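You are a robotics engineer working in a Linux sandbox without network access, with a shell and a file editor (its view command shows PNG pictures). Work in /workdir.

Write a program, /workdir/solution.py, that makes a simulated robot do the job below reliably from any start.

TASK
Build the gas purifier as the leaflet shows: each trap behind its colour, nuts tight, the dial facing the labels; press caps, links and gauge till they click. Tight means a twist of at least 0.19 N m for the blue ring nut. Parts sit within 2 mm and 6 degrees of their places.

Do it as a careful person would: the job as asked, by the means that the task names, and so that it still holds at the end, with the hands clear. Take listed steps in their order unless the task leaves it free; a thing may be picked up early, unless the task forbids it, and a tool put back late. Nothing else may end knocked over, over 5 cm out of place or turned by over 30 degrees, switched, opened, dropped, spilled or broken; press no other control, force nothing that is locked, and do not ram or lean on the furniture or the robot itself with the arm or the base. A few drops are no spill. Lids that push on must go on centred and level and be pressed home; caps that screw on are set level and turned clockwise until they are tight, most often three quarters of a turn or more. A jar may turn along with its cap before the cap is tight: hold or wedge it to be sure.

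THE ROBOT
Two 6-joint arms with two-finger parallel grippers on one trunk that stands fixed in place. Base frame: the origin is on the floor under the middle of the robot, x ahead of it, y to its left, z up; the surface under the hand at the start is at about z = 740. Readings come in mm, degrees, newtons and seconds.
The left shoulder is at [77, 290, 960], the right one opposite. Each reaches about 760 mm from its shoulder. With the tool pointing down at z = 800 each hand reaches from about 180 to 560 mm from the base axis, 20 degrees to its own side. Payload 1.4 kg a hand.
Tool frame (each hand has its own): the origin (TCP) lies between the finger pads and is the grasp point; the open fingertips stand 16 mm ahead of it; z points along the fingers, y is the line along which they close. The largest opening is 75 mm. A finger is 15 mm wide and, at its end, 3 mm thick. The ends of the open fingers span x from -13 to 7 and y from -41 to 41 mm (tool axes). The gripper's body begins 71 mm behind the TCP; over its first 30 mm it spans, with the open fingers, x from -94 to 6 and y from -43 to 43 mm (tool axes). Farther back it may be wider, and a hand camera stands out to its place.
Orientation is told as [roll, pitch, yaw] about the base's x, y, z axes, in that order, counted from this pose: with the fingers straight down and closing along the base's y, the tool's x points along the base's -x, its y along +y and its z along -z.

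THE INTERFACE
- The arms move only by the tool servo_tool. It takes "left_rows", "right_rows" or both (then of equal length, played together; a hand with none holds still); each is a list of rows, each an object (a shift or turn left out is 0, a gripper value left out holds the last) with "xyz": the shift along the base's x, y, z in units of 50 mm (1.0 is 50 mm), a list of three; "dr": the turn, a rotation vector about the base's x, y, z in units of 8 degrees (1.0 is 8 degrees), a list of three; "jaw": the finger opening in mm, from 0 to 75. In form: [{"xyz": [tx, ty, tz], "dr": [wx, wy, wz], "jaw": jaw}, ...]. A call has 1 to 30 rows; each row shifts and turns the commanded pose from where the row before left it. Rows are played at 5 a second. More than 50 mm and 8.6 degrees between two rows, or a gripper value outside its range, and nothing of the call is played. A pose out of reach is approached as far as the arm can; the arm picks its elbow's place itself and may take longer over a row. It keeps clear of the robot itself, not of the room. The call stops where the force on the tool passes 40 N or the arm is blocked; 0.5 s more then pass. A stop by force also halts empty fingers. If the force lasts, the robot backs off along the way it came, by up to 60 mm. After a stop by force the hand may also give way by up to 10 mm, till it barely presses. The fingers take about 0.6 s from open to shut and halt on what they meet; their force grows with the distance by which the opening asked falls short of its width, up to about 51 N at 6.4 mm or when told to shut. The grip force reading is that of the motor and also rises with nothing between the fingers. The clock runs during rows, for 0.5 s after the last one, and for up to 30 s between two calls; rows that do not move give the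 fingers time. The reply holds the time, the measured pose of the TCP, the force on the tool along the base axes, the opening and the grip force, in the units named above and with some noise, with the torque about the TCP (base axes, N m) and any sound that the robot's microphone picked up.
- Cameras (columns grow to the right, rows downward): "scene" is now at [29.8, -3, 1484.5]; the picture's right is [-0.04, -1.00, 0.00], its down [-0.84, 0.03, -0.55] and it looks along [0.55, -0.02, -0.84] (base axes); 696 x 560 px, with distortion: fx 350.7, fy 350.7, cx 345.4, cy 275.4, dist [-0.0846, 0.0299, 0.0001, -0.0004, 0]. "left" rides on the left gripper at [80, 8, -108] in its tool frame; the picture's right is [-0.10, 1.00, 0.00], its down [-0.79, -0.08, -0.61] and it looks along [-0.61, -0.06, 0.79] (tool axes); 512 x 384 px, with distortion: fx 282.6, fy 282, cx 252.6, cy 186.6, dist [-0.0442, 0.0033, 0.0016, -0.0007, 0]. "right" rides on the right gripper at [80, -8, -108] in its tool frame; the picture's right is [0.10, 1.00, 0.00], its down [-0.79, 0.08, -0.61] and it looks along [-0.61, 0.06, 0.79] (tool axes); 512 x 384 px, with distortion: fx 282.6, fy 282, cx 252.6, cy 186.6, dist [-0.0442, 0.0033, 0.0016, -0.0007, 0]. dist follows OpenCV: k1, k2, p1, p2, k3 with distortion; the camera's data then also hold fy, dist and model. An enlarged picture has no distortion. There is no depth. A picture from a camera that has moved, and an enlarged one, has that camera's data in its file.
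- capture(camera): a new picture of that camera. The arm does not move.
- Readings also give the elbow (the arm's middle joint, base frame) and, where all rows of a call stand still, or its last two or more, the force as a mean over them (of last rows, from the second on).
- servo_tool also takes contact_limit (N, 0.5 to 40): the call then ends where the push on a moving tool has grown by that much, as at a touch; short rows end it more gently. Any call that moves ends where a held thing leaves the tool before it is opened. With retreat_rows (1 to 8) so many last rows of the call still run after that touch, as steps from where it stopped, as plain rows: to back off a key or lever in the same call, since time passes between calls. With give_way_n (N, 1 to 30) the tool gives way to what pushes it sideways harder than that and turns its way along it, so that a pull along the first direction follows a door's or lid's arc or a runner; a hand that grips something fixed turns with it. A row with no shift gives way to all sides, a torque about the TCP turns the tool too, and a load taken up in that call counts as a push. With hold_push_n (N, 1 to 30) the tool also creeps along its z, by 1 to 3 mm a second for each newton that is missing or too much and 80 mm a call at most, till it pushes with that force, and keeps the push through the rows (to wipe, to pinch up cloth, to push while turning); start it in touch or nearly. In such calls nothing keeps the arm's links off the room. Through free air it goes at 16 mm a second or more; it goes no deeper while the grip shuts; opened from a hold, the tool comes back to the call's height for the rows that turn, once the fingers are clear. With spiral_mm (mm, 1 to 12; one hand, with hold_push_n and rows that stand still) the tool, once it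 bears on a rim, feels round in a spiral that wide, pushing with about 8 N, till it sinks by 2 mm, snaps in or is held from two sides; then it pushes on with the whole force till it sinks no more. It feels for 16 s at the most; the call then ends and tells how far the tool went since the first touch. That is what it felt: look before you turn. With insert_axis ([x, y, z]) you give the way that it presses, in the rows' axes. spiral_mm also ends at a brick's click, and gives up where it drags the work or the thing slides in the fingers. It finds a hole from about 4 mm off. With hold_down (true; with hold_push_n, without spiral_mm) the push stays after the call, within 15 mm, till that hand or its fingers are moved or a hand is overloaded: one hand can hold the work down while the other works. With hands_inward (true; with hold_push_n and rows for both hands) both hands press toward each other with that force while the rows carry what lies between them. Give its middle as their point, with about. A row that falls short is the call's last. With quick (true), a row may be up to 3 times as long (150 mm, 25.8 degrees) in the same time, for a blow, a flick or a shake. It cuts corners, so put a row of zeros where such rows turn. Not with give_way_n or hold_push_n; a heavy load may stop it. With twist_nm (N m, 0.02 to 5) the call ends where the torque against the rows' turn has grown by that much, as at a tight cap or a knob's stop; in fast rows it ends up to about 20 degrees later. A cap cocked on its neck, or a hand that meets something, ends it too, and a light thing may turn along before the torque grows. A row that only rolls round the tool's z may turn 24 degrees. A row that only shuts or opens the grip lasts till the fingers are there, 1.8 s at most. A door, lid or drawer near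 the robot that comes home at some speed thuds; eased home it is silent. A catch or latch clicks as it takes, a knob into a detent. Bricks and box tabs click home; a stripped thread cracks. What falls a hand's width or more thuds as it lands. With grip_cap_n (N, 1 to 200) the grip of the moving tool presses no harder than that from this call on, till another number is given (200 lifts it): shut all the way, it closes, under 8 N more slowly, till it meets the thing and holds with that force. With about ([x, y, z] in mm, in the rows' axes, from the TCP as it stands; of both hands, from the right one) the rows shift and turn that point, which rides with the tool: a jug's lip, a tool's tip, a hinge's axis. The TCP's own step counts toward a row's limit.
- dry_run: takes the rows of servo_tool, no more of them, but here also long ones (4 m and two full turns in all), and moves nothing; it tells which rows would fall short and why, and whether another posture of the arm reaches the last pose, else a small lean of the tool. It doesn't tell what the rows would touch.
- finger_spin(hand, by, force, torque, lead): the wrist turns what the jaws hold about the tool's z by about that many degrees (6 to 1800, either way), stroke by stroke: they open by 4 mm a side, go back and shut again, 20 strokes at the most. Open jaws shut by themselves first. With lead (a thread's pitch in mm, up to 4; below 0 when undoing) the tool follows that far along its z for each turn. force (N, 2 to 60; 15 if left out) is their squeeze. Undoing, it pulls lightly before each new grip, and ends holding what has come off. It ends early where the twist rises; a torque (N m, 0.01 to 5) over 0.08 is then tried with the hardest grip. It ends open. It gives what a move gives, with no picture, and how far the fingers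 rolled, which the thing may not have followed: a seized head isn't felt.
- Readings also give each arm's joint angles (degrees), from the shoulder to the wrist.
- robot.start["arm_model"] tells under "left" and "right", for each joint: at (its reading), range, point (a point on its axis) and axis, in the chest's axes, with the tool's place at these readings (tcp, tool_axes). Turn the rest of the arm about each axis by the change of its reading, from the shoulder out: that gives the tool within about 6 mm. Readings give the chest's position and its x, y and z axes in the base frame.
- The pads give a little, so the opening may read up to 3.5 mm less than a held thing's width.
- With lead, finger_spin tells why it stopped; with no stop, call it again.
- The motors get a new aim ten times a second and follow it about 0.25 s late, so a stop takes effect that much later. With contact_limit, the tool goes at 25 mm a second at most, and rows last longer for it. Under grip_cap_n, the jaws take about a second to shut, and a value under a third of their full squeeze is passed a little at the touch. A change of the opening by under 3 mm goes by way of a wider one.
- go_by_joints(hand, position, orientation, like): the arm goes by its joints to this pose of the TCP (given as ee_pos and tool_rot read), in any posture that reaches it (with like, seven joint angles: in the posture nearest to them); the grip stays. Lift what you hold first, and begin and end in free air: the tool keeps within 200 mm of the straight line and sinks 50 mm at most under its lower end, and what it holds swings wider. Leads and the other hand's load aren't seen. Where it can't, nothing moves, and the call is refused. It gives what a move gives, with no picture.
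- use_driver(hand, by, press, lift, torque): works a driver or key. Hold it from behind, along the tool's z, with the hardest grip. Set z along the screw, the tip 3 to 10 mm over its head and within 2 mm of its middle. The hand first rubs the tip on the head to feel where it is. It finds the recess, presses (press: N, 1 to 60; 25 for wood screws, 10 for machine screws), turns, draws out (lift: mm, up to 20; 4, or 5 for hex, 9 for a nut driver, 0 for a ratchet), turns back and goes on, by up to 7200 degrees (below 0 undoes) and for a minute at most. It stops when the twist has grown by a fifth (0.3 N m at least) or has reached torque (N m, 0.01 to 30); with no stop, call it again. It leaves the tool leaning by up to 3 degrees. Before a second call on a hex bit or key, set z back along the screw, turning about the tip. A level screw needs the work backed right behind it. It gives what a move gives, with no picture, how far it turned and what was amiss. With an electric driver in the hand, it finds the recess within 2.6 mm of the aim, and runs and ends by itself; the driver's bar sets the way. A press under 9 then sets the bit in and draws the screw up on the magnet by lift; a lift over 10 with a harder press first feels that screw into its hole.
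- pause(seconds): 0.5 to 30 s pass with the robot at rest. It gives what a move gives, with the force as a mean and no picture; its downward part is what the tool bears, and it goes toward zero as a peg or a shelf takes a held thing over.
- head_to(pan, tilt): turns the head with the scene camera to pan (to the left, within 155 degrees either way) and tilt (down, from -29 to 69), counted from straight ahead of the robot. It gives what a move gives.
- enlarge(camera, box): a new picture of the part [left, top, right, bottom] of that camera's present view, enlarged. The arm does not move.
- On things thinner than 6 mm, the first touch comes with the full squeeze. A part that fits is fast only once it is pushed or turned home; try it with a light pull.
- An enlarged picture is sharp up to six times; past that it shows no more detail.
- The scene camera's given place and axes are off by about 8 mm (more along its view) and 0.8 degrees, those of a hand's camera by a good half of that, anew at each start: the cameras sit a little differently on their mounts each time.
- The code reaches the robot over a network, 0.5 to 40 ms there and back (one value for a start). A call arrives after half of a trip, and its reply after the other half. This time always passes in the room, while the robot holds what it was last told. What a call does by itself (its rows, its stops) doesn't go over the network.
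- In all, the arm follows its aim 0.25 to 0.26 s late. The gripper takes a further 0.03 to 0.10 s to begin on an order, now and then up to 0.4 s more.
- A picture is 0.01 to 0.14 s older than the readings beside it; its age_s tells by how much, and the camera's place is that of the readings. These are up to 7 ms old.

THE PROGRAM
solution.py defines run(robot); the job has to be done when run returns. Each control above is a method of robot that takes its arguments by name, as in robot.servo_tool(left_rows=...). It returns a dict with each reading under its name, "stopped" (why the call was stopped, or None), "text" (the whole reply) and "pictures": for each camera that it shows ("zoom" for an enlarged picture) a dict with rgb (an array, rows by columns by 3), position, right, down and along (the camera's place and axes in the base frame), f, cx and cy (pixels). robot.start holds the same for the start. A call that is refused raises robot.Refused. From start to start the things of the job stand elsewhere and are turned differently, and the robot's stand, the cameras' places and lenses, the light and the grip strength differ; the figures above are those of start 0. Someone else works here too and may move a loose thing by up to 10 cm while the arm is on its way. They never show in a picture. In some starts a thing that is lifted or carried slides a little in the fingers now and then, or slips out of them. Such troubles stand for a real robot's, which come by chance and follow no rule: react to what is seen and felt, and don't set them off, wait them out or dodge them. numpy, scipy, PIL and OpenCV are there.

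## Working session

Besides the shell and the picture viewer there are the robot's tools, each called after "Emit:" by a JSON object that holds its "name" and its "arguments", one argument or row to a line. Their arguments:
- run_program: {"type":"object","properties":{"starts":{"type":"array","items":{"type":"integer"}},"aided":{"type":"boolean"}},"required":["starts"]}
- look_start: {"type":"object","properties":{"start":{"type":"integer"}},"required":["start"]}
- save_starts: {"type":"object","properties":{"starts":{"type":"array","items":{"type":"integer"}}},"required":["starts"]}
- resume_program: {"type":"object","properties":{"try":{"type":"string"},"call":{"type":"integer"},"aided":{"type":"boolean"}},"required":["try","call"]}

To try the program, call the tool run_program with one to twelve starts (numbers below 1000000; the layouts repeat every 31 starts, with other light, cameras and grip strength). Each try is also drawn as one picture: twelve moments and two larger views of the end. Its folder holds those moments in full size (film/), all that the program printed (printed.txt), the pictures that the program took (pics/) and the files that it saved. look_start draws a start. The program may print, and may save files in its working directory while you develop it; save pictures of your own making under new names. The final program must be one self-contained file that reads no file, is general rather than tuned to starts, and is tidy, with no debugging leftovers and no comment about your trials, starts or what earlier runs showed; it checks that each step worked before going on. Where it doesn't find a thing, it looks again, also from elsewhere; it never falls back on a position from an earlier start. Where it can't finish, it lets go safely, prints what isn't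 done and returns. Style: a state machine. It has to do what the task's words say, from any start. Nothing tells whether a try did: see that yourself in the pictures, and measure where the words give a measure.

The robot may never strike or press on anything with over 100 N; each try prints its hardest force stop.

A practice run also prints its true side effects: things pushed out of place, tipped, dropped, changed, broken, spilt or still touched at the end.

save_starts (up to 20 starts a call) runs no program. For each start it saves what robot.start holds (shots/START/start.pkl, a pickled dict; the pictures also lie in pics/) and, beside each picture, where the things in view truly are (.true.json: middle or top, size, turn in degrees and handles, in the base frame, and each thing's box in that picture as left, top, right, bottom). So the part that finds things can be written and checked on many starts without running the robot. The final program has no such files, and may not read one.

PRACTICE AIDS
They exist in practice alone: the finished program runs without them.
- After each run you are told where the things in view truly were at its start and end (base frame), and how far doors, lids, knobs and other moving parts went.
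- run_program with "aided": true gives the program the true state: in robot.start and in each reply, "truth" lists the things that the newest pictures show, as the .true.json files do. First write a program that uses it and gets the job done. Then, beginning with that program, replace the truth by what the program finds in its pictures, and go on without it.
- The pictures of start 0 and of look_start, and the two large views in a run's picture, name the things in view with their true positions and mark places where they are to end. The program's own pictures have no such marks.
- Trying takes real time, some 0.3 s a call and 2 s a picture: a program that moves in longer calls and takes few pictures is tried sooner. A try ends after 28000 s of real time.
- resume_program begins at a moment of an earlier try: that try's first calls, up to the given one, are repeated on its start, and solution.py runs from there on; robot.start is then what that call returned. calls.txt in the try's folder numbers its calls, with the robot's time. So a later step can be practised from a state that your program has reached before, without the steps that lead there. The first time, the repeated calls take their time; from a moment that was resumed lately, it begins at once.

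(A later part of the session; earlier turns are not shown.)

```bash
cd /workdir; sed -n 1,520p src/80_builder*
```

```text
# ---------------------------------------------------------------- the state machine

THREAD, NUT_TRAVEL, TIGHT = 1.5, 4.5, 0.5
MOST_SETBACKS, MOST_MOVES, MOST_DABS, MOST_STROKES = 12, 16, 20, 30


class State(Enum):
    SURVEY = auto()
    LOOK = auto()
    CALIBRATE = auto()
    CHOOSE = auto()
    INSPECT = auto()
    SEARCH = auto()
    APPROACH = auto()
    GRASP = auto()
    SLIDE = auto()
    RAKE = auto()
    CARRY = auto()
    SET_DOWN = auto()
    INSERT = auto()
    PRESS = auto()
    RELEASE = auto()
    CHECK = auto()
    TIGHTEN = auto()
    RECOVER = auto()
    FINISH = auto()
    END = auto()


DEEDS = {State.APPROACH: "take", State.GRASP: "take", State.CARRY: "fit", State.INSERT: "fit", State.PRESS: "fit",
         State.CHECK: "fit", State.TIGHTEN: "turn"}


def way_out(tool):
    """The direction nearest to straight up in which open fingers come off a thing."""
    return unit(EZ - tool[2, 1] * tool[:3, 1])


def round_about(thing, factor):
    return thing.middle + factor * (thing.corners - thing.middle)


class Hunch:
    """Where an opening may lie round its measured place; the doubt is greatest along the camera's line of sight."""
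    REACH, STEP = 4.5, 0.25

    def __init__(self, sight):
        ticks = np.arange(-self.REACH, self.REACH + 0.01, self.STEP)
        self.spots = np.stack(np.meshgrid(ticks, ticks), -1)
        spread = 0.75 ** 2 * np.eye(2) + 1.8 ** 2 * np.outer(sight[:2], sight[:2])
        self.chance = np.exp(-0.5 * np.sum(self.spots @ np.linalg.inv(spread) * self.spots, -1))

    def rule_out(self, spot):
        self.chance *= 1 - 0.8 * np.exp(-np.sum((self.spots - spot) ** 2, -1))

    def best(self):
        return self.spots.reshape(-1, 2)[cv2.GaussianBlur(self.chance, (0, 0), 0.8 / self.STEP).argmax()]


class Builder:
    """Builds the purifier. Each state is the method of its name, which returns the next state or raises a Setback."""

    def __init__(self, robot):
        self.link = Link(robot)
        self.arms = [Arm(self.link, side) for side in ("left", "right")]
        self.scene = Scene(self.link)
        self.planner = Planner(self.scene, self.arms)
        self.steps = leaflet()
        self.unsure, self.prepared, self.plate_goal = list(self.arms), False, None
        self.move, self.grip, self.likeness, self.bias = None, np.eye(4), 0.0, np.zeros(3)
        self.setbacks, self.moves, self.stuck, self.trouble, self.inspected = 0, 0, 0, "", True

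    def run(self, state=State.SURVEY):
        while state is not State.END:
            try:
                state = getattr(self, state.name.lower())()
            except (Setback, ValueError, IndexError, cv2.error) as setback:
                state = self.note(state, setback)

    def note(self, state, setback):
        """Counts a setback and makes the grasp that led to it dearer."""
        self.trouble, self.inspected = str(setback), state is State.INSPECT
        self.setbacks, self.stuck = self.setbacks + 1, self.stuck + 1 if state is State.RECOVER else 0
        if state in DEEDS:
            self.move.thing.examined = False
            self.planner.resent(self.move, DEEDS[state])
        return State.RECOVER if self.setbacks < 2 * MOST_SETBACKS else State.FINISH

    def pending(self):
        """The jobs of the leaflet's first unfinished step: one that is begun first, then the farthest."""
        jobs = next(filter(None, ([job for job in step if not job.done] for step in self.steps)), [])
        return sorted(jobs, key=lambda job: (not job.thing, -(self.scene.plate.pose @ job.seat)[0, 3]))

    def accept(self, job, thing):
        """Counts a part as sitting at its seat."""
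        job.thing = thing
        self.scene.fitted.append(thing)
        return State.LOOK if job.kind is NUT else self.complete(job)

    def complete(self, job):
        job.done, self.setbacks, self.moves = True, 0, 0
        self.planner.grudges, self.planner.shunned = {}, []
        return State.LOOK

    # ---- what is in the hand

    @property
    def load(self):
        """The held thing, at the pose that follows from the hand's."""
        thing = self.move.thing
        thing.pose = self.move.arm.tool @ self.grip
        return thing

    def hold(self, move):
        self.planner.carried, self.scene.held = move, [move.thing] if move else []
        if move:
            self.link.sounds.clear()

    def gripping(self):
        return -5 < self.move.arm.gap - self.move.thing.kind.widths[self.move.grasp] < 2 and self.move.arm.gap > 3

    def clicked(self):
        """Whether the held thing has been heard to click home, and not to pop out since."""
        sounds = [sound for sound in self.link.sounds if any(word in sound for word in ("snap", "click", "pop"))]
        return bool(sounds) and "pop" not in sounds[-1]

    def see_load(self, anew=False):
        """Measures how the held thing sits in the fingers; anew, it may have slid down, or rolled if it is the gauge."""
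        thing, tool = self.load, self.move.arm.tool
        if not self.gripping():
            raise Setback(f"the {thing.kind.name} has slipped")
        view = self.move.arm.look(round_about(thing, 1.45 if anew else 1.3))
        guesses = [(thing.pose, (1.5, 0.3, 1.5), (1, 1.5, 0.3), 0)]
        if anew:
            guesses = [(thing.pose @ about(DIAL, turn(roll * DEG * EY)), (2.5, 0.5, 2.5), (4, 4, 1.5), (roll / 100) ** 2)
                       for roll in (range(-24, 25, 6) if thing.kind is GAUGE else [0])]
            guesses += [(shift(-slip * way_out(tool)) @ thing.pose, (5, 0.5, 6), (4, 15, 3), 0.07)
                        for slip in np.arange(0, 0.7 * thing.kind.middle[2], 8)]
        found = []
        for T, mm, degrees, handicap in guesses:
            fit = self.scene.locate(view, Thing(thing.kind, T), carry(tool, 9 * EZ), belief(mm, degrees, tool[:3, :3]))
            found.append(((fit.score - 0.2 - handicap) * fit.count, fit.score, fit.motion @ T))
        _, score, T = max(found, key=lambda entry: entry[0])
        if not anew and score < 0.75 * self.likeness:
            return self.see_load(anew=True)
        if anew:
            self.likeness = score
        if score > 0.25:
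            self.grip = inverse(tool) @ T
        return score > 0.25

    def find_goal(self):
        """Learns where the hand is from what its camera sees round the held thing's goal."""
        scene, arm, job = self.scene, self.move.arm, self.move.job
        on_plate = job and arm.sees(arm.tool, carry(scene.plate.pose, PLATE.shape.points)) > 0.15
        landmarks = scene.landmarks(*scene.loose, *scene.boards) if on_plate else scene.landmarks()
        if not arm.fix(landmarks, [self.load.body]) and on_plate:
            raise Setback("the plate is not where it was")

    def miss(self):
        """By how much the held thing is off its goal, as the hand's camera sees it: a shift and a turn."""
        self.see_load()
        self.find_goal()
        return screw_of(self.load.pose @ inverse(self.move.goal), self.move.goal[:3, 3])

    def tool_for(self, height):
        """The tool's pose that brings the held thing to a height above its goal, as straight as the joints allow."""
        arm, goal = self.move.arm, shift(self.bias + height * EZ) @ self.move.goal
        askew = turn_of((self.move.thing.kind.grasps[self.move.grasp] @ self.grip)[:3, :3])
        for share in np.linspace(0, 1, 6):
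            left = np.r_[share * askew[:2], askew[2] * (1 if self.move.thing.kind.round else share)]
            T = goal @ pose(turn(left)) @ inverse(self.grip)
            if leeway(arm.joints_for(T)) > DEG:
                break
        return T

    def hover(self, height):
        """Brings the held thing to a height above its goal and learns what the arm misses that by."""
        self.move.arm.run_up(self.tool_for(height))
        miss = self.miss() - height * np.eye(6)[2]
        if miss[2] > 8 or norm(miss[:2]) > 14:
            raise Setback(f"the {self.load.kind.name} does not get to its place")
        self.bias -= 0.7 * np.clip(miss[:3], -4, 4)
        return miss

    def altitude(self):
        """How far the held thing's lowest point is above where it will rest."""
        return self.load.corners[:, 2].min() - carry(self.move.goal, self.load.kind.corners)[:, 2].min()

    def touch_down(self):
        """Lowers the held thing till it bears on the table."""
        arm = self.move.arm
        for deeper in (9, 12, 16):
            arm.run_up(self.tool_for(7), deeper)
            self.miss()
            if self.altitude() < (8 if arm.reading("ft_force")[2] > 1.5 else 2):
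                arm.relax()
                return True
        return False

    def poise(self):
        """Brings a thing that is to stand on its pins level and just over the table, so that it drops straight."""
        for slack in (1, 1, 1.2, 1.4, 1.7, 2, 20):
            lean, push = norm(self.hover(1.2)[3:5]), self.move.arm.reading("ft_force")[2]
            if lean < 0.8 * DEG * slack and push < 1.3 * slack and self.altitude() < min(2.2 * slack, 5):
                return True
            self.bias[2] += 0.3 * np.clip(push - 1, 0, 5)
        return False

    def push(self, force):
        """Presses the held thing down with a force."""
        arm = self.move.arm
        path = [arm.joints_for(shift(0, 0, -1) @ arm.tool)] * 3
        arm.follow(path, arm.loads(path, -force * EZ, carry(self.grip, 5 * EZ)), rest=1)

    def let_go(self, spare, height):
        arm, tool = self.move.arm, self.move.arm.tool
        arm.open(arm.gap + 1 + spare)
        self.hold(None)
        arm.glide(shift(12 * way_out(tool)) @ tool, 6)
        arm.rise(height - 12)

    def nearest_arm(self, point):
        return min(self.arms, key=lambda arm: norm(arm.root - point))

    def view_from(self, arm, point, distance, elevation, aside):
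        """Turns a hand's camera on a point, from as near to the given distance and direction as it can."""
        azimuth, room = heading(point - arm.root) + aside * arm.sign * DEG, self.scene.room()
        self.arms[arm is self.arms[0]].park(room)
        axes = leaning_hand(azimuth, (70 - elevation) * DEG)
        sight = turn(azimuth * EZ) @ turn(elevation * DEG * EY) @ EX
        for extra in range(0, 200, 20):
            T = shift(point - distance * sight + extra * EZ - carry(axes, arm.mount[:3, 3])) @ axes
            q = np.clip(arm.joints_for(T), LOWEST + 5 * DEG, HIGHEST - 5 * DEG)
            if clearance(arm.balls(q, arm.gap), room.floors + room.solids) > 35:
                break
        arm.travel(room, q)
        arm.play((), rest=1)
        return arm.fix(self.scene.landmarks())

    # ---- states

    def survey(self):
        for arm in self.arms:
            arm.sweep([arm.home])
        self.scene.survey()
        return State.LOOK

    def look(self):
        scene, carried = self.scene, self.planner.carried
        if carried:
            carried.arm.travel(scene.room(), carried.arm.above(carried.tool, 130), carry(self.grip, carried.thing.kind.corners))
        for arm in () if carried else self.arms:
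            arm.park(scene.room())
        before = scene.plate.corners
        scene.update(carried.arm.screens() if carried else ())
        if norm(scene.plate.corners - before, axis=1).max() > 20:
            self.prepared, self.plate_goal = len(scene.fitted) > 3, None
        for tower in zip(*self.steps[1:4]):
            if tower[0].done and not tower[-1].done and not scene.still_there(scene.view, copy(tower[0].thing)):
                for job in tower:
                    scene.fitted = [thing for thing in scene.fitted if thing is not job.thing]
                    job.thing, job.done, job.turned = None, False, 0.0
                raise Setback(f"the {tower[0].kind.name} has left its socket")
        return State.CALIBRATE if self.unsure and not carried else State.CHOOSE

    def calibrate(self):
        """Learns where an arm's hand truly is, from views of the plate and of the board on its side."""
        arm, plate = self.unsure[0], self.scene.plate
        board = min(self.scene.boards + [plate], key=lambda thing: norm(thing.middle - arm.root))
        arm.forget()
        arm.open(WIDEST)
        swerve = 12 * np.sin(2.0 * self.setbacks)
        fingers, found = arm.find_fingers(), []
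        for thing, *where in ((plate, 340, 62, 0), (board, 300, 66, 20), (board, 280, 42, -25), (plate, 270, 45, -25),
                              (plate, 260, 55, 30)):
            found.append(self.view_from(arm, thing.middle, *np.add(where, (0, 0, swerve))))
            fingers = fingers or arm.find_fingers()
        if not (fingers and sum(map(bool, found)) >= 4):
            raise Setback(f"the {arm.side} hand's camera does not find the plate")
        self.unsure.remove(arm)
        arm.park(self.scene.room())
        return State.CALIBRATE if self.unsure else State.CHOOSE

    def choose(self):
        planner, jobs = self.planner, self.pending()
        self.moves += 1
        spent = self.setbacks >= MOST_SETBACKS or self.moves > MOST_MOVES + self.setbacks
        if planner.carried:
            thing = planner.carried.thing
            move = planner.fit(jobs[0]) if thing.kind is jobs[0].kind and self.prepared and not spent else None
            move = move or planner.aside(thing, [])
            if not move:
                raise Setback(f"no place for the {thing.kind.name} is in reach")
            self.move = move
            return State.CARRY
        if not jobs or spent:
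            return State.FINISH
        if not self.inspected and any(job.kind in self.scene.missing() for job in jobs):
            return State.INSPECT
        move = None if self.prepared else self.preparation()
        for job in jobs:
            if job.thing and not move:
                move = planner.tighten(job)
            move = move or (None if job.thing else planner.fit(job))
        if not move and any(job.kind in self.scene.missing() for job in jobs):
            return State.SEARCH
        move = move or planner.unblock(jobs[0])
        if not move:
            raise Setback(f"no hand can get at the {jobs[0].kind.name}")
        self.move, move.arm.aim = move, None
        return State.TIGHTEN if move.stroke else State.APPROACH

    def preparation(self):
        """Before the build: slides the plate into easy reach, and brings out parts that would get shut in."""
        if self.plate_goal is None:
            self.plate_goal = self.planner.plate_goal()
        move = (self.plate_goal is not None and self.planner.drag(self.plate_goal)) or self.planner.fetch_early()
        self.prepared = not move or self.moves > MOST_MOVES - 5
        return move

    def inspect(self):
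        """Looks whether a lost part has landed at or on one of its seats."""
        scene, self.inspected = self.scene, True
        for job in self.pending():
            if job.kind in scene.missing() and not job.thing:
                seated = Thing(job.kind, scene.plate.pose @ job.seat)
                arm = self.nearest_arm(scene.plate.middle)
                self.view_from(arm, seated.middle + job.entry / 2 * EZ, 230, 55, 0)
                perched = Thing(job.kind, shift(0, 0, job.entry) @ seated.pose)
                view = arm.look(np.vstack([round_about(seated, 1.8), round_about(perched, 1.8)]))
                thing = best_of([scene.leaning([scene.view, view], copy(guess)) for guess in (seated, perched)])[0]
                if thing.merit > 0.27:
                    if norm(thing.middle - seated.middle) < 4 and thing.pose[2, 2] > np.cos(6 * DEG) and not job.clicks:
                        return self.accept(job, seated)
                    thing.examined = True
                    scene.loose.append(thing)
        return State.LOOK

    def search(self):
        """Looks for missing parts with the hands' cameras: where the head's picture hints at one, then all round."""
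        scene, count = self.scene, len(self.scene.loose)
        wanted = [job.kind for job in self.pending()]
        for thing, aside in product([thing for thing in scene.suspects if thing.kind in wanted][:2], (-25, 25)):
            arm, thing = self.nearest_arm(thing.middle), copy(thing)
            scene.loose.append(thing)
            self.view_from(arm, thing.middle, 220, 68, aside)
            scene.reconsider(arm.look(round_about(thing, 2), 1.4), thing)
            if thing.merit > 0.22 and scene.plausible(thing):
                thing.examined = True
                return State.LOOK
            scene.loose.remove(thing)
        for arm in self.arms:
            places = [scene.plate.middle + (x, 60 * arm.sign, 0) for x in (80, -60)]
            for place, aside in product(places + [(x, 380 * arm.sign, TABLE) for x in (450, 650)], (-30, 30)):
                view = self.view_from(arm, np.array(place), 260, 58, aside)
                scene.search(view or arm.look())
                scene.loose[count:] = [thing for thing in scene.loose[count:] if scene.still_there(scene.view, thing)]
                if len(scene.loose) > count:
                    return State.LOOK
        raise Setback("not found: " + ", ".join(kind.name for kind in scene.missing()))

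    def approach(self):
        """Brings the open hand over a thing and measures it from there."""
        scene, move = self.scene, self.move
        arm, thing, kind = move.arm, move.thing, move.thing.kind
        height = 40 + max(thing.corners[:, 2].max() - move.tool[2, 3] - 10, 0)
        arm.open(kind.widths[move.grasp] + PICK_SPARE)
        arm.travel(scene.room(), arm.above(move.tool, height))
        arm.play((), rest=1)
        wide, before = arm.fix(scene.landmarks()), thing.pose
        if kind is SOCKET:
            if not wide:
                raise Setback("the plate is not where it was")
            return State.GRASP
        plain = thing.upright and thing.merit > 0.4 and kind is not GAUGE and not self.setbacks
        doubtful, thing.examined = not (thing.examined or plain), True
        if doubtful:
            scene.reconsider(arm.look(round_about(thing, 2), 1.4), thing)
        view = arm.look(round_about(thing, 1.5))
        if doubtful and kind in (SLEEVE, *TRAPS):
            scene.find_flange(view, thing)
        if thing.merit > 0.2 and norm(screw_of(thing.pose @ inverse(before), thing.middle) / np.repeat([6, 8 * DEG], 3)) > 1:
            return State.LOOK
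        tilt = 0.3 if thing.lean < 2 * DEG else 2.5
        prior = belief((3, 3, 1.2), (tilt, tilt, 5)) + kind.round * belief(1e3, (1e3, 1e3, 0.1), thing.pose[:3, :3])
        fit = scene.locate(view, thing, thing.middle, prior)
        hidden = fit.count < 30
        if fit.score < 0.25 and not hidden:
            scene.loose.remove(thing)
            raise Setback(f"the {kind.name} is not where it was")
        thing.pose = before if hidden else fit.motion @ thing.pose
        move.tool = thing.pose @ inverse(before) @ move.tool
        return State.RAKE if move.rakes else State.GRASP

    def grasp(self):
        move = self.move
        arm, thing = move.arm, move.thing
        if abs(move.tool[2, 1]) > 0.2:
            arm.glide(shift(18 * way_out(move.tool)) @ move.tool, 10)
        arm.glide(move.tool, 10, rest=1)
        landed = inverse(arm.tool) @ move.tool
        arm.shut()
        arm.play((), rest=0 if self.gripping() else 3)
        if not self.gripping():
            raise Setback(f"the fingers missed the {thing.kind.name}")
        self.grip = shift(landed[0, 3], 0, landed[2, 3]) @ inverse(thing.kind.grasps[move.grasp])
        if thing.kind is SOCKET:
            return State.SLIDE
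        height = self.planner.lift(thing)
        self.scene.loose.remove(thing)
        self.hold(move)
        arm.rise(height)
        return State.CARRY

    def slide(self):
        """Drags the plate by a socket."""
        arm = self.move.arm
        goal = self.move.goal @ inverse(self.scene.plate.pose) @ arm.tool
        for force in (8, 9, 10, 11, 12, 13):
            way = goal[:3, 3] - arm.tool[:3, 3]
            if norm(way) < 8:
                break
            path = arm.line(goal, 4)
            arm.follow(path, arm.loads(path, force * unit(way), 13 * EZ), rest=1)
        arm.relax()
        self.let_go(PICK_SPARE, 45)
        self.plate_goal = None
        return State.LOOK

    def rake(self):
        """Lays the shut fingers on a far thing and draws it nearer."""
        move, arm = self.move, self.move.arm
        way = (move.goal - move.thing.pose)[:3, 3] * (1, 1, 0)
        arm.open(0)
        arm.glide(move.tool, 9, rest=1)
        path = arm.line(shift(way) @ move.tool, 4, move.tool)
        path = np.vstack([path[[0, 0, 0]], path])
        arm.follow(path, arm.loads(path, unit(way) - 4 * EZ, TIP * EZ), rest=1)
        arm.rise(60)
        return State.LOOK

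    def carry(self):
        """Brings the held thing over its goal; one that sits badly in the fingers has to be taken anew."""
        move, room = self.move, self.scene.room()
        arm, job, self.bias = move.arm, move.job, np.zeros(3)
        self.hold(move)
        arm.travel(room, arm.above(self.tool_for(job.entry if job else 0), HOVER), carry(self.grip, move.thing.kind.corners))
        arm.play((), rest=1)
        seen = self.see_load(anew=True)
        self.find_goal()
        if job:
            q = arm.joints_for(self.tool_for(job.release))
            if not seen or clearance(arm.balls(q, arm.gap), room.solids) < (0.5 if job.kind is SEAL else -2):
                move.job = None
                raise Setback(f"the {job.kind.name} sits badly in the fingers")
        return State.INSERT if job else State.SET_DOWN

    def set_down(self):
        """Sets the thing on the table and lets it go; should that be needed again, it is done another way."""
        arm, thing, goal = self.move.arm, self.move.thing, self.move.goal
        self.planner.resent(self.move, "put")
        self.planner.shunned.append(drum(10, -50, 50, shift(goal[:3, 3])))
        self.hover(7)
        if not (self.poise() if Thing(thing.kind, goal).on_pins else self.touch_down()):
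            raise Setback(f"the {thing.kind.name} does not get down to the table")
        T = self.load.pose
        self.let_go(PICK_SPARE + 6, 45 + max(thing.corners[:, 2].max() - arm.tool[2, 3] - 10, 0))
        thing.pose, thing.examined = shift(*(T - goal)[:2, 3], 0) @ goal, False
        self.scene.loose.append(thing)
        return State.LOOK

    def insert(self):
        """Dabs the part at its seat, correcting what the camera sees it miss by, till it goes in."""
        arm, job = self.move.arm, self.move.job
        hunch = Hunch(unit(self.load.middle - (arm.tool @ arm.mount)[:3, 3]))
        deeper, force = (8, 3.5) if job.clicks else (7 + job.entry - job.caught, 0)
        self.hover(job.entry + 4)
        for dab in range(MOST_DABS):
            aim = hunch.best()
            arm.run_up(shift(*aim, 0) @ self.tool_for(job.entry + 4), deeper, force, carry(self.grip, 5 * EZ))
            if job.clicks and self.clicked():
                return State.RELEASE
            miss = self.miss()
            if norm(miss[:2]) < (3.5 if miss[2] < job.caught else 0.6 + 0.05 * dab if miss[2] < job.drop else 0):
                break
            hunch.rule_out(miss[:2])
            self.bias[:2] -= 0.5 * np.clip(miss[:2] - aim, -4, 4)
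        else:
            raise Setback(f"the {job.kind.name} does not go in")
        if job.caught - job.release > 8:
            arm.glide(self.tool_for(job.release), 6, rest=1)
        return State.PRESS if job.clicks else State.RELEASE

    def press(self):
        for force in (3, 5, 7, 9, 12, 15, 18, 20):
            self.push(force)
            if self.clicked():
                return State.RELEASE
        raise Setback(f"the {self.move.job.kind.name} does not click")

    def release(self):
        arm, job, spare = self.move.arm, self.move.job, PLACE_SPARE + 2
        arm.relax()
        if job.clicks:
            if not self.clicked():
                raise Setback(f"the {job.kind.name} has popped out")
            spare = arm.widest(self.scene.room(), arm.gap + spare) - arm.gap
        self.let_go(spare, 40)
        return State.CHECK

    def check(self):
        """Looks whether the part that was let go sits at its seat."""
        scene, move = self.scene, self.move
        arm, job, thing = move.arm, move.job, move.thing
        thing.pose = move.goal
        arm.play((), rest=1)
        arm.fix(scene.landmarks(*scene.loose, *scene.boards), [thing.body])
```

```bash
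cd /workdir; sed -n 520,610p src/80_builder*; cat src/45_arm.py
```

```text
        arm.fix(scene.landmarks(*scene.loose, *scene.boards), [thing.body])
        if job.clicks and not self.clicked():
            scene.loose.append(thing)
            raise Setback(f"the {job.kind.name} has popped out")
        fit = scene.locate(arm.look(round_about(thing, 1.5)), thing, move.goal[:3, 3],
                           belief((0.3, 0.3, 3), (3, 3, 0.1 if job.kind.round else 3)))
        off = screw_of(fit.motion, move.goal[:3, 3])
        if not job.clicks and (fit.score < 0.2 or off[2] > 4 or norm(off[3:]) > 8 * DEG):
            raise Setback(f"the {job.kind.name} does not sit at its seat")
        return self.accept(job, thing)

    def tighten(self):
        """Turns a nut clockwise, stroke by stroke, till it resists at the beginning of a stroke."""
        scene, move = self.scene, self.move
        arm, job, nut = move.arm, move.job, move.thing
        opening, landmarks = NUT.widths[move.grasp] + PLACE_SPARE + 2, scene.landmarks(nut, *scene.loose, *scene.boards)

        def tool(angle):
            return shift(0, 0, nut.pose[2, 3] - move.goal[2, 3]) @ about(nut.middle, turn(-angle * EZ)) @ move.tool

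        def swing_round(begin, end):
            angles = np.linspace(begin, end, int(abs(end - begin) / (7 * DEG)) + 2)[1:]
            arm.follow(arm.joints_for(np.array([tool(angle) for angle in angles])))

        angle = move.stroke / 2
        arm.open(opening)
        arm.travel(scene.room(), arm.above(tool(angle), 110))
        for height in (30, 0):
            if not arm.fix(landmarks, [nut.body]) and not height:
                raise Setback("the plate is not where it was")
            arm.glide(shift(0, 0, height) @ tool(angle), 10, rest=1)
        resisted, strokes = 0, 0
        while resisted < 2 and strokes < MOST_STROKES:
            if job.turned > 2 * np.pi * (NUT_TRAVEL / THREAD + 2 + self.setbacks):
                raise Setback("the nut does not get tight")
            swing_round(angle, 0)
            arm.open(0)
            if not self.gripping():
                raise Setback("the fingers missed the nut")
            angle, twist = 0.0, 0.0
            while angle < move.stroke and twist < TIGHT:
                step = min((4 if twist > TIGHT / 2 or resisted else 10) * DEG, move.stroke - angle + 1e-9)
                swing_round(angle, angle + step)
                angle, twist = angle + step, arm.reading("moment")[2]
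            job.turned += max(angle - 5 * DEG, DEG)
            resisted, strokes = resisted + 1 if twist >= TIGHT else 0, strokes + 1
            nut.pose[2, 3] = TABLE + job.seat[2, 3] - min(THREAD * job.turned / (2 * np.pi), NUT_TRAVEL)
            arm.follow([arm.q] * (3 if resisted else 1), jaw=opening)
        swing_round(angle, move.stroke / 2)
        arm.rise(110)
        if resisted < 2:
            return State.LOOK
        if job.turned < 2 * np.pi * (NUT_TRAVEL / THREAD - 1 - self.setbacks):
            raise Setback("the nut resists too early")
        return self.complete(job)

    def recover(self):
        """Takes the strain off the arms, lets go of what is not carried, and backs away upward."""
        if not self.scene.furniture and not self.scene.loose and not self.scene.fitted:
            return State.SURVEY if self.setbacks < 3 else State.FINISH
        if self.planner.carried and self.move.job and self.move.job.clicks and self.clicked():
            return State.RELEASE
        for arm in self.arms:
            if norm(arm.q - arm.home) > 8 * DEG:
                arm.take_aim()
                if self.planner.carried and not self.gripping():
                    self.hold(None)
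                if not self.planner.carried and not arm.jaw:
                    arm.open(max(arm.gap, self.move.thing.kind.widths[self.move.grasp]) + PLACE_SPARE)
                level = TABLE + (230 if self.planner.carried else 150)
                arm.rise(np.clip(level - arm.tool[2, 3], 10, 130), min(25 * self.stuck, 75))
        return State.LOOK

    def finish(self):
        """Leaves the hands empty and clear, and tells what is not done."""
        try:
            if self.planner.carried:
                self.move.arm.lower()
                self.let_go(PICK_SPARE, 60)
            for arm in self.arms if self.scene.plate else ():
                arm.park(self.scene.room())
        except Setback as setback:
            print(f"The hands could not be taken clear: {setback}.")
        left = [job.kind.name for step in self.steps for job in step if not job.done]
        print(f"Not done: {', '.join(left)}. Last trouble: {self.trouble}." if left else "The purifier is built.")
        return State.END


def run(robot):
    cv2.setNumThreads(1)
    Builder(robot).run()

# ---------------------------------------------------------------- moving an arm

class Setback(Exception):
    """A step did not work; the state machine looks again and goes on from what it finds."""


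class Link:
    """The line to the robot: keeps the newest readings and the sounds heard."""

    def __init__(self, robot):
        self.robot, self.readings, self.sounds = robot, dict(robot.start), []

    def call(self, name, **arguments):
        try:
            reply = getattr(self.robot, name)(**arguments)
        except self.robot.Refused as refusal:
            raise Setback(f"{name} was refused: {refusal}") from None
        self.readings.update(reply)
        self.sounds += [line for line in reply["text"].splitlines() if line.startswith("heard")]
        return reply

    def zoom(self, camera, wide, points, most):
        """An enlarged picture that shows the points; wide tells where they lie in the camera's full view."""
        lens = self.robot.start["pictures"][camera]
        size = np.array(lens["rgb"].shape[1::-1])
        local = carry(inverse(wide), points)
        flat = np.clip(local[:, :2] / np.maximum(local[:, 2:], 1), -1.3, 1.3)
        r2 = np.sum(flat ** 2, 1, keepdims=True)
        pixels = (lens["cx"], lens["cy"]) + lens["f"] * flat * (1 + lens["dist"][0] * r2 + lens["dist"][1] * r2 ** 2)
        half = size / 2 * np.clip((np.ptp(pixels, axis=0) / size).max(), 1 / most, 1)
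        middle = np.clip((pixels.min(0) + pixels.max(0)) / 2, half, size - half)
        box = np.round(np.r_[middle - half, middle + half]).astype(int).tolist()
        return View(self.call("enlarge", camera=camera, box=box)["pictures"]["zoom"])


class Arm:
    """An arm with a running estimate of where its hand and camera truly are, and of its joints' friction."""

    def __init__(self, link, side):
        self.link, self.side, self.sign = link, side, 1 if side == "left" else -1
        self.given_mount = inverse(self.read_pose) @ View(link.robot.start["pictures"][side]).given
        self.aim, self.jaw = None, WIDEST
        self.home = np.radians([62 * self.sign, -12, 0, 80, 0, 0])
        self.forget()

    def forget(self):
        """Goes back to the readings as they are, with their full doubt."""
        self.base, self.offsets, self.mount, self.fixed_at = np.eye(4), np.zeros(6), self.given_mount, self.q
        self.doubt = np.diag(np.r_[12, 12, 4, np.radians([0.2, 0.2, 1, 1.2, 1.2, 1.2, 3, 3, 3]),
                                   6, 6, 6, np.radians([0.5, 0.5, 0.5])] ** 2)

    def reading(self, name):
        return np.array(self.link.readings[f"{self.side}_{name}"], float)

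    @property
    def read_pose(self):
        R = Rotation.from_euler("xyz", self.reading("tool_rot"), degrees=True).as_matrix()
        return pose(R @ FINGERS_DOWN, self.reading("ee_pos"))

    @property
    def q(self):
        return solve(self.sign, self.read_pose)

    @property
    def gap(self):
        return float(self.reading("finger_gap"))

    @property
    def tool(self):
        return self.tool_at(self.q)

    @property
    def root(self):
        return carry(self.base, (60, 300 * self.sign, 960))

    def tool_at(self, q):
        return self.base @ chain(self.sign, q + self.offsets)[2]

    def joints_for(self, T):
        return solve(self.sign, inverse(self.base) @ T) - self.offsets

    def jacobian(self, q, point):
        axes, points, _ = chain(self.sign, q + self.offsets)
        axes, points = axes @ self.base[:3, :3].T, carry(self.base, points)
        return np.c_[np.cross(axes, point - points), axes].T

    def balls(self, q, gap, held=np.zeros((0, 3))):
        """Balls (x, y, z, radius) round the hand, what it holds, the wrist and the forearm, for many postures."""
        axes, points, T = chain(self.sign, q + self.offsets)
        hand = np.vstack([HAND_BALLS, np.c_[held, np.zeros((len(held), 2))]])
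        opened = hand[:, 4:] * (np.asarray(gap)[..., None] / 2 * T[..., :3, 1])[..., None, :]
        side, up = axes[..., 3, :], axes[..., 4, :]
        motor = points[..., 4:5, :] + MOTOR_BALLS[:, :3] @ np.stack([np.cross(side, up), side, up], -2)
        shares = np.array([[0, 0.5, 0.5], [0, 1, 0], [0.2, 0.8, 0], [0.4, 0.6, 0], [0.7, 0.3, 0]])
        centres = np.concatenate([carry_all(T, hand[:, :3]) + opened, motor, shares @ points[..., 2:5, :]], -2)
        return np.insert(carry(self.base, centres), 3, np.r_[hand[:, 3], MOTOR_BALLS[:, 3], 42, 42, 45, 50, 50], -1)

    def screens(self, whole=True):
        """The solids of the hand, and of the whole arm, as they may hide things from a camera."""
        T = self.tool
        bodies = [(FINGERS[side], T @ shift(0, side * self.gap / 2, 0)) for side in FINGERS]
        limbs = Shape()
        if not whole:
            limbs.hulls = BODY.hulls[:1]
            return bodies + [(limbs, T)]
        axes, points, _ = chain(self.sign, self.q + self.offsets)
        limbs.tube(points[4], points[4] + 95 * axes[4], 38)
        for a, b in zip(points[1:4], points[2:5]):
            limbs.tube(a - 30 * unit(b - a), b + 30 * unit(b - a), 45)
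        return bodies + [(BODY, T), (limbs, self.base)]

    # ---- seeing

    def look(self, points=None, most=3.0):
        """A picture of the hand's camera: its full view, or enlarged round the given points."""
        camera = self.tool @ self.mount
        if points is None:
            points, most = carry(camera, [EZ]), 1
        view = self.link.zoom(self.side, camera, points, most)
        view.pose, view.screens = camera, self.screens(whole=False)
        return view

    def sees(self, tools, points):
        """The share of the points that lie in the camera's view at each tool pose."""
        local = carry_all(np.linalg.inv(tools @ self.mount), points)
        return (np.abs(local[..., :2]) < (0.88, 0.65) * local[..., 2:]).all(-1).mean(-1)

    def absorb(self, rates, view, points, tangents, least):
        """Fits edges of known place and corrects the estimate; rates tells how it moves the camera."""
        expected = rates @ self.doubt @ rates.T + np.linalg.inv(belief(0.1, 0.03))
        prior = np.linalg.inv(expected)
        fit = seek([(view, points, tangents)], view.eye, prior)
        if fit.score < least or fit.count < 60:
            return False
        gain = self.doubt @ rates.T @ prior
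        self.doubt = self.doubt - gain @ (expected - np.linalg.inv(fit.information)) @ gain.T
        return gain, inverse(fit.motion) @ view.pose

    def correct(self, step):
        self.base = screw(step[:6], self.root) @ self.base
        self.offsets = self.offsets + step[6:12]
        self.mount = screw(step[12:], self.mount[:3, 3]) @ self.mount

    def find_fingers(self):
        """Learns how the camera sits on the hand from where it sees the fingers."""
        view = self.look()
        view.pose = self.mount
        points = np.vstack([FINGERS[side].points + side * self.gap / 2 * EY for side in FINGERS])
        tangents = np.vstack([finger.tangents for finger in FINGERS.values()])
        seen = view.shows(points)
        found = self.absorb(np.eye(18)[12:], view, points[seen], tangents[seen], 0.4)
        if found:
            self.correct(found[0] @ screw_of(found[1] @ inverse(self.mount), view.eye))
        return bool(found)

    def fix(self, landmarks, others=(), least=0.33):
        """Learns where the hand truly is from a picture of landmarks; returns that picture or None."""
        q, view = self.q, self.look()
        drift = np.r_[0.7, 0.7, 0.7, np.radians([0, 0, 0, 0.2, 0.08, 0.08, 0.2, 0.2, 0.2]), np.zeros(6)]
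        self.doubt = self.doubt + np.diag(drift ** 2) * np.clip(norm(q - self.fixed_at) / (40 * DEG), 0.15, 1)
        self.fixed_at = q
        rates = np.c_[np.eye(6), self.jacobian(q, view.eye), np.kron(np.eye(2), self.tool[:3, :3])]
        rates[:3, 3:6] = np.cross(np.eye(3), view.eye - self.root).T
        found = self.absorb(rates, view, *visible_edges(view, landmarks, others), least)
        if not found:
            return None
        for _ in range(3):
            self.correct(found[0] @ screw_of(found[1] @ inverse(view.pose), view.eye))
            view.pose = self.tool @ self.mount
        view.screens = self.screens(whole=False)
        return view

    # ---- moving

    def take_aim(self):
        """Sets the commanded pose to where the hand is, so that it is known again."""
        self.aim = self.read_pose
        with suppress(Setback):
            self.link.call("go_by_joints", hand=self.side, position=self.reading("ee_pos").tolist(),
                           orientation=self.reading("tool_rot").tolist())

    def play(self, commands, jaw=None, rest=0, **options):
        """Sends joint commands as rows, then sets the opening and waits so many rows."""
        rows = []
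        for T in chain(self.sign, np.clip(commands, LOWEST - DEG, HIGHEST))[2] if len(commands) else ():
            step = screw_of(T @ inverse(self.aim), self.aim[:3, 3]) / np.repeat([50, 8 * DEG], 3)
            count = int(max(norm(step[:3]), norm(step[3:])) / 0.98) + 1
            rows += [{"xyz": (step[:3] / count).tolist(), "dr": (step[3:] / count).tolist()}] * count
            self.aim = T
        if jaw is not None:
            self.jaw = float(np.clip(jaw, 0, WIDEST))
            rows.append({"jaw": self.jaw})
        rows += [{}] * rest
        for first in range(0, len(rows), 30):
            reply = self.link.call("servo_tool", **{f"{self.side}_rows": rows[first:first + 30]}, **options)
            if reply["stopped"] or len(commands) and "out of reach" in reply["text"]:
                self.aim = None
                raise Setback(reply["stopped"] or "a pose is out of reach")

    def expect(self, q):
        """Makes sure that the wrist has got to its place: what holds the arm back shows in no force."""
        for rest in (0, 1):
            self.play((), rest=rest)
            if norm(np.subtract(*chain(self.sign, [self.q, q])[1][:, 3])) < 18:
                return
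        raise Setback(f"the {self.side} arm is held back")

    def follow(self, path, loads=None, jaw=None, rest=0):
        """Moves through joint angles, one set a row, leading each joint by its friction and its load."""
        if self.aim is None:
            self.take_aim()
        previous = self.q
        lag = solve(self.sign, self.aim) - previous
        lead = np.clip(lag, -FRICTION, FRICTION)
        strain, commands = lag - lead, []
        for i, q in enumerate(path):
            lead = np.clip(lead + 3 * (q - previous), -FRICTION, FRICTION)
            share = min((i + 1) / min(len(path), 4), 1)
            commands.append(q + lead + (1 - share) * strain + share * (0 if loads is None else loads[i]))
            previous = q
        self.play(np.array(commands), jaw, rest)

    def line(self, T, speed, begin=None):
        """Joint angles along the straight way to a tool pose, at about so many mm a row."""
        begin = self.tool if begin is None else begin
        step = screw_of(T @ inverse(begin), begin[:3, 3])
        count = int(max(norm(step[:3]), 250 * norm(step[3:])) / speed) + 1
        shares = np.arange(1, count + 1) / count
        if speed > 8:
            shares = np.r_[shares[:-1], 1 - 0.3 / count, 1]
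        return self.joints_for(np.array([screw(share * step, begin[:3, 3]) @ begin for share in shares]))

    def glide(self, T, speed=15.0, **how):
        """Moves the tool straight to a pose."""
        path = self.line(T, speed)
        if leeway(path).min() < min(leeway(self.q), 0) - 1.5 * DEG:
            raise Setback("the straight way is out of reach")
        self.follow(path, **how)
        self.expect(path[-1])

    def sweep(self, corners, pace=1.0):
        """Moves through joint angles at travelling speed, easing in and out."""
        corners = np.vstack([self.q, corners])
        fine = np.vstack([np.linspace(a, b, 12, endpoint=False) for a, b in zip(corners, corners[1:])] + [corners[-1]])
        T = self.tool_at(fine)
        rows = np.maximum(norm(np.diff(T[:, :3, 3], axis=0), axis=1) / 46,
                          norm(np.diff(T[:, :3, :3], axis=0), axis=(1, 2)) / np.sqrt(2) / (7.2 * DEG)) / pace
        along = np.r_[0, np.cumsum(rows + 1e-9)]
        count = int(along[-1] + 3)
        speed = np.minimum(np.minimum(np.arange(count) + 0.7, np.arange(count)[::-1] + 0.5) / 2, 1)
        stations = np.cumsum(speed) / speed.sum() * along[-1]
        self.follow(np.array([np.interp(stations, along, joint) for joint in fine.T]).T)
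        self.expect(corners[-1])

    def travel(self, room, goal, held=np.zeros((0, 3))):
        """Goes to joint angles over the lowest way that keeps clear of the room."""
        begin = self.q
        ends = self.tool_at(np.array([begin, goal]))[:, :3, 3]
        ways = []
        for level, inward in product(TABLE + np.array([0, 80, 120, 160, 200, 250, 300]), (0, 70)):
            corners = [raised(q, level - p[2], inward) if level > p[2] else q for q, p in zip((begin, goal), ends)]
            way = np.vstack([np.linspace(a, b, n) for a, b, n in zip([begin] + corners, corners + [goal], (8, 30, 8))])
            free = clearance(self.balls(way, self.gap, held), room.floors + room.solids)
            free -= 10 * np.maximum(min(*leeway(way[[0, -1]]), DEG) - leeway(way), 0) / DEG
            away = norm(self.tool_at(way)[:, None, :2, 3] - ends[:, :2], axis=2)
            lack = np.max(np.minimum((free[[0, -1]] - 3 + 0.2 * away).min(1), 22) - free)
            ways.append((max(lack, 0) + 0.002 * level, free.min() - min(free[0], free[-1], 0), corners))
            if lack <= 0:
                break
        _, spare, corners = min(ways, key=lambda way: way[0])
        if spare < -4:
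            raise Setback("no free way for the arm")
        self.sweep(corners + [goal])

    def above(self, T, height):
        """Joint angles for a tool pose that is raised by a height, or for the nearest that the arm can take."""
        q = self.joints_for(shift(0, 0, height) @ T)
        return q if leeway(q) > DEG else np.clip(raised(self.joints_for(T), height), LOWEST + DEG, HIGHEST - DEG)

    def rise(self, height, ahead=0.0):
        """Goes straight up, or up and away from the trunk."""
        T, shares = self.tool, np.linspace(0, 1, int(max(height, ahead) / 10) + 2)[1:]
        self.follow([self.above(shift(share * ahead, 0, 0) @ T, share * height) for share in shares])

    def park(self, room):
        if norm(self.q - self.home) > 8 * DEG:
            self.travel(room, self.home)

    def run_up(self, T, deeper=0.0, force=0.0, point=(0, 0, 0)):
        """Backs off upward and comes down to a pose, always alike, so that what it misses by repeats."""
        q = self.joints_for(T)
        up = self.joints_for(shift(0, 0, 10) @ T) - q
        sense = np.r_[1, np.sign(up[1:4]), -1, 1]
        back = sense * np.maximum(1.7 * np.abs(up), RUN_UP)
        depths = np.linspace(-10, deeper, int(3.5 + deeper / 3.3) + 1)
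        down = self.joints_for(np.array([shift(0, 0, -depth) @ T for depth in depths]))
        way = np.vstack([q + [up + 2 * sense * FRICTION, back + sense * FRICTION, back + sense * FRICTION,
                              (back + up) / 2], down])
        if force:
            way = np.vstack([way, down[-1] + np.outer((0.5, 1), self.loads(down[-1:], -force * EZ, point))])
        self.play(way - sense * FRICTION, rest=1)

    def loads(self, path, force, point):
        """Joint leads that make a point in the tool's frame push with a force."""
        return [self.jacobian(q, carry(self.tool_at(q), point))[:3].T @ force / STIFFNESS for q in path]

    def open(self, gap):
        self.play((), gap, rest=1)

    def shut(self):
        """Shuts the fingers softly, then hard; the joints' lead is taken off first, lest the hand creep on."""
        self.play([self.q], 0, rest=2, grip_cap_n=10)
        self.play((), 0, rest=1, grip_cap_n=200)

    def lower(self):
        """Goes down till the hand or its load touches something."""
        self.aim = None
        self.link.call("servo_tool", **{f"{self.side}_rows": [{"xyz": [0, 0, -0.2]}] * 30}, contact_limit=6)

    def relax(self):
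        """Takes all push off the hand, the joints' lead too, so that it stays where it is when it lets go."""
        if self.aim is None:
            self.take_aim()
        self.play(np.linspace(solve(self.sign, self.aim), self.q, 4)[1:], rest=1)

    def widest(self, room, least):
        """The widest opening, of a few from the least on, with which the hand can rise and keep well clear."""
        gaps, q = np.minimum(least + np.arange(0, 20, 3), WIDEST), [self.above(self.tool, z) for z in (0, 20, 40)]
        free = clearance(self.balls(np.repeat(np.array(q)[:, None], len(gaps), 1), gaps), room.solids).min(0)
        return gaps[free > min(free[0], 7) - 0.5].max()
```

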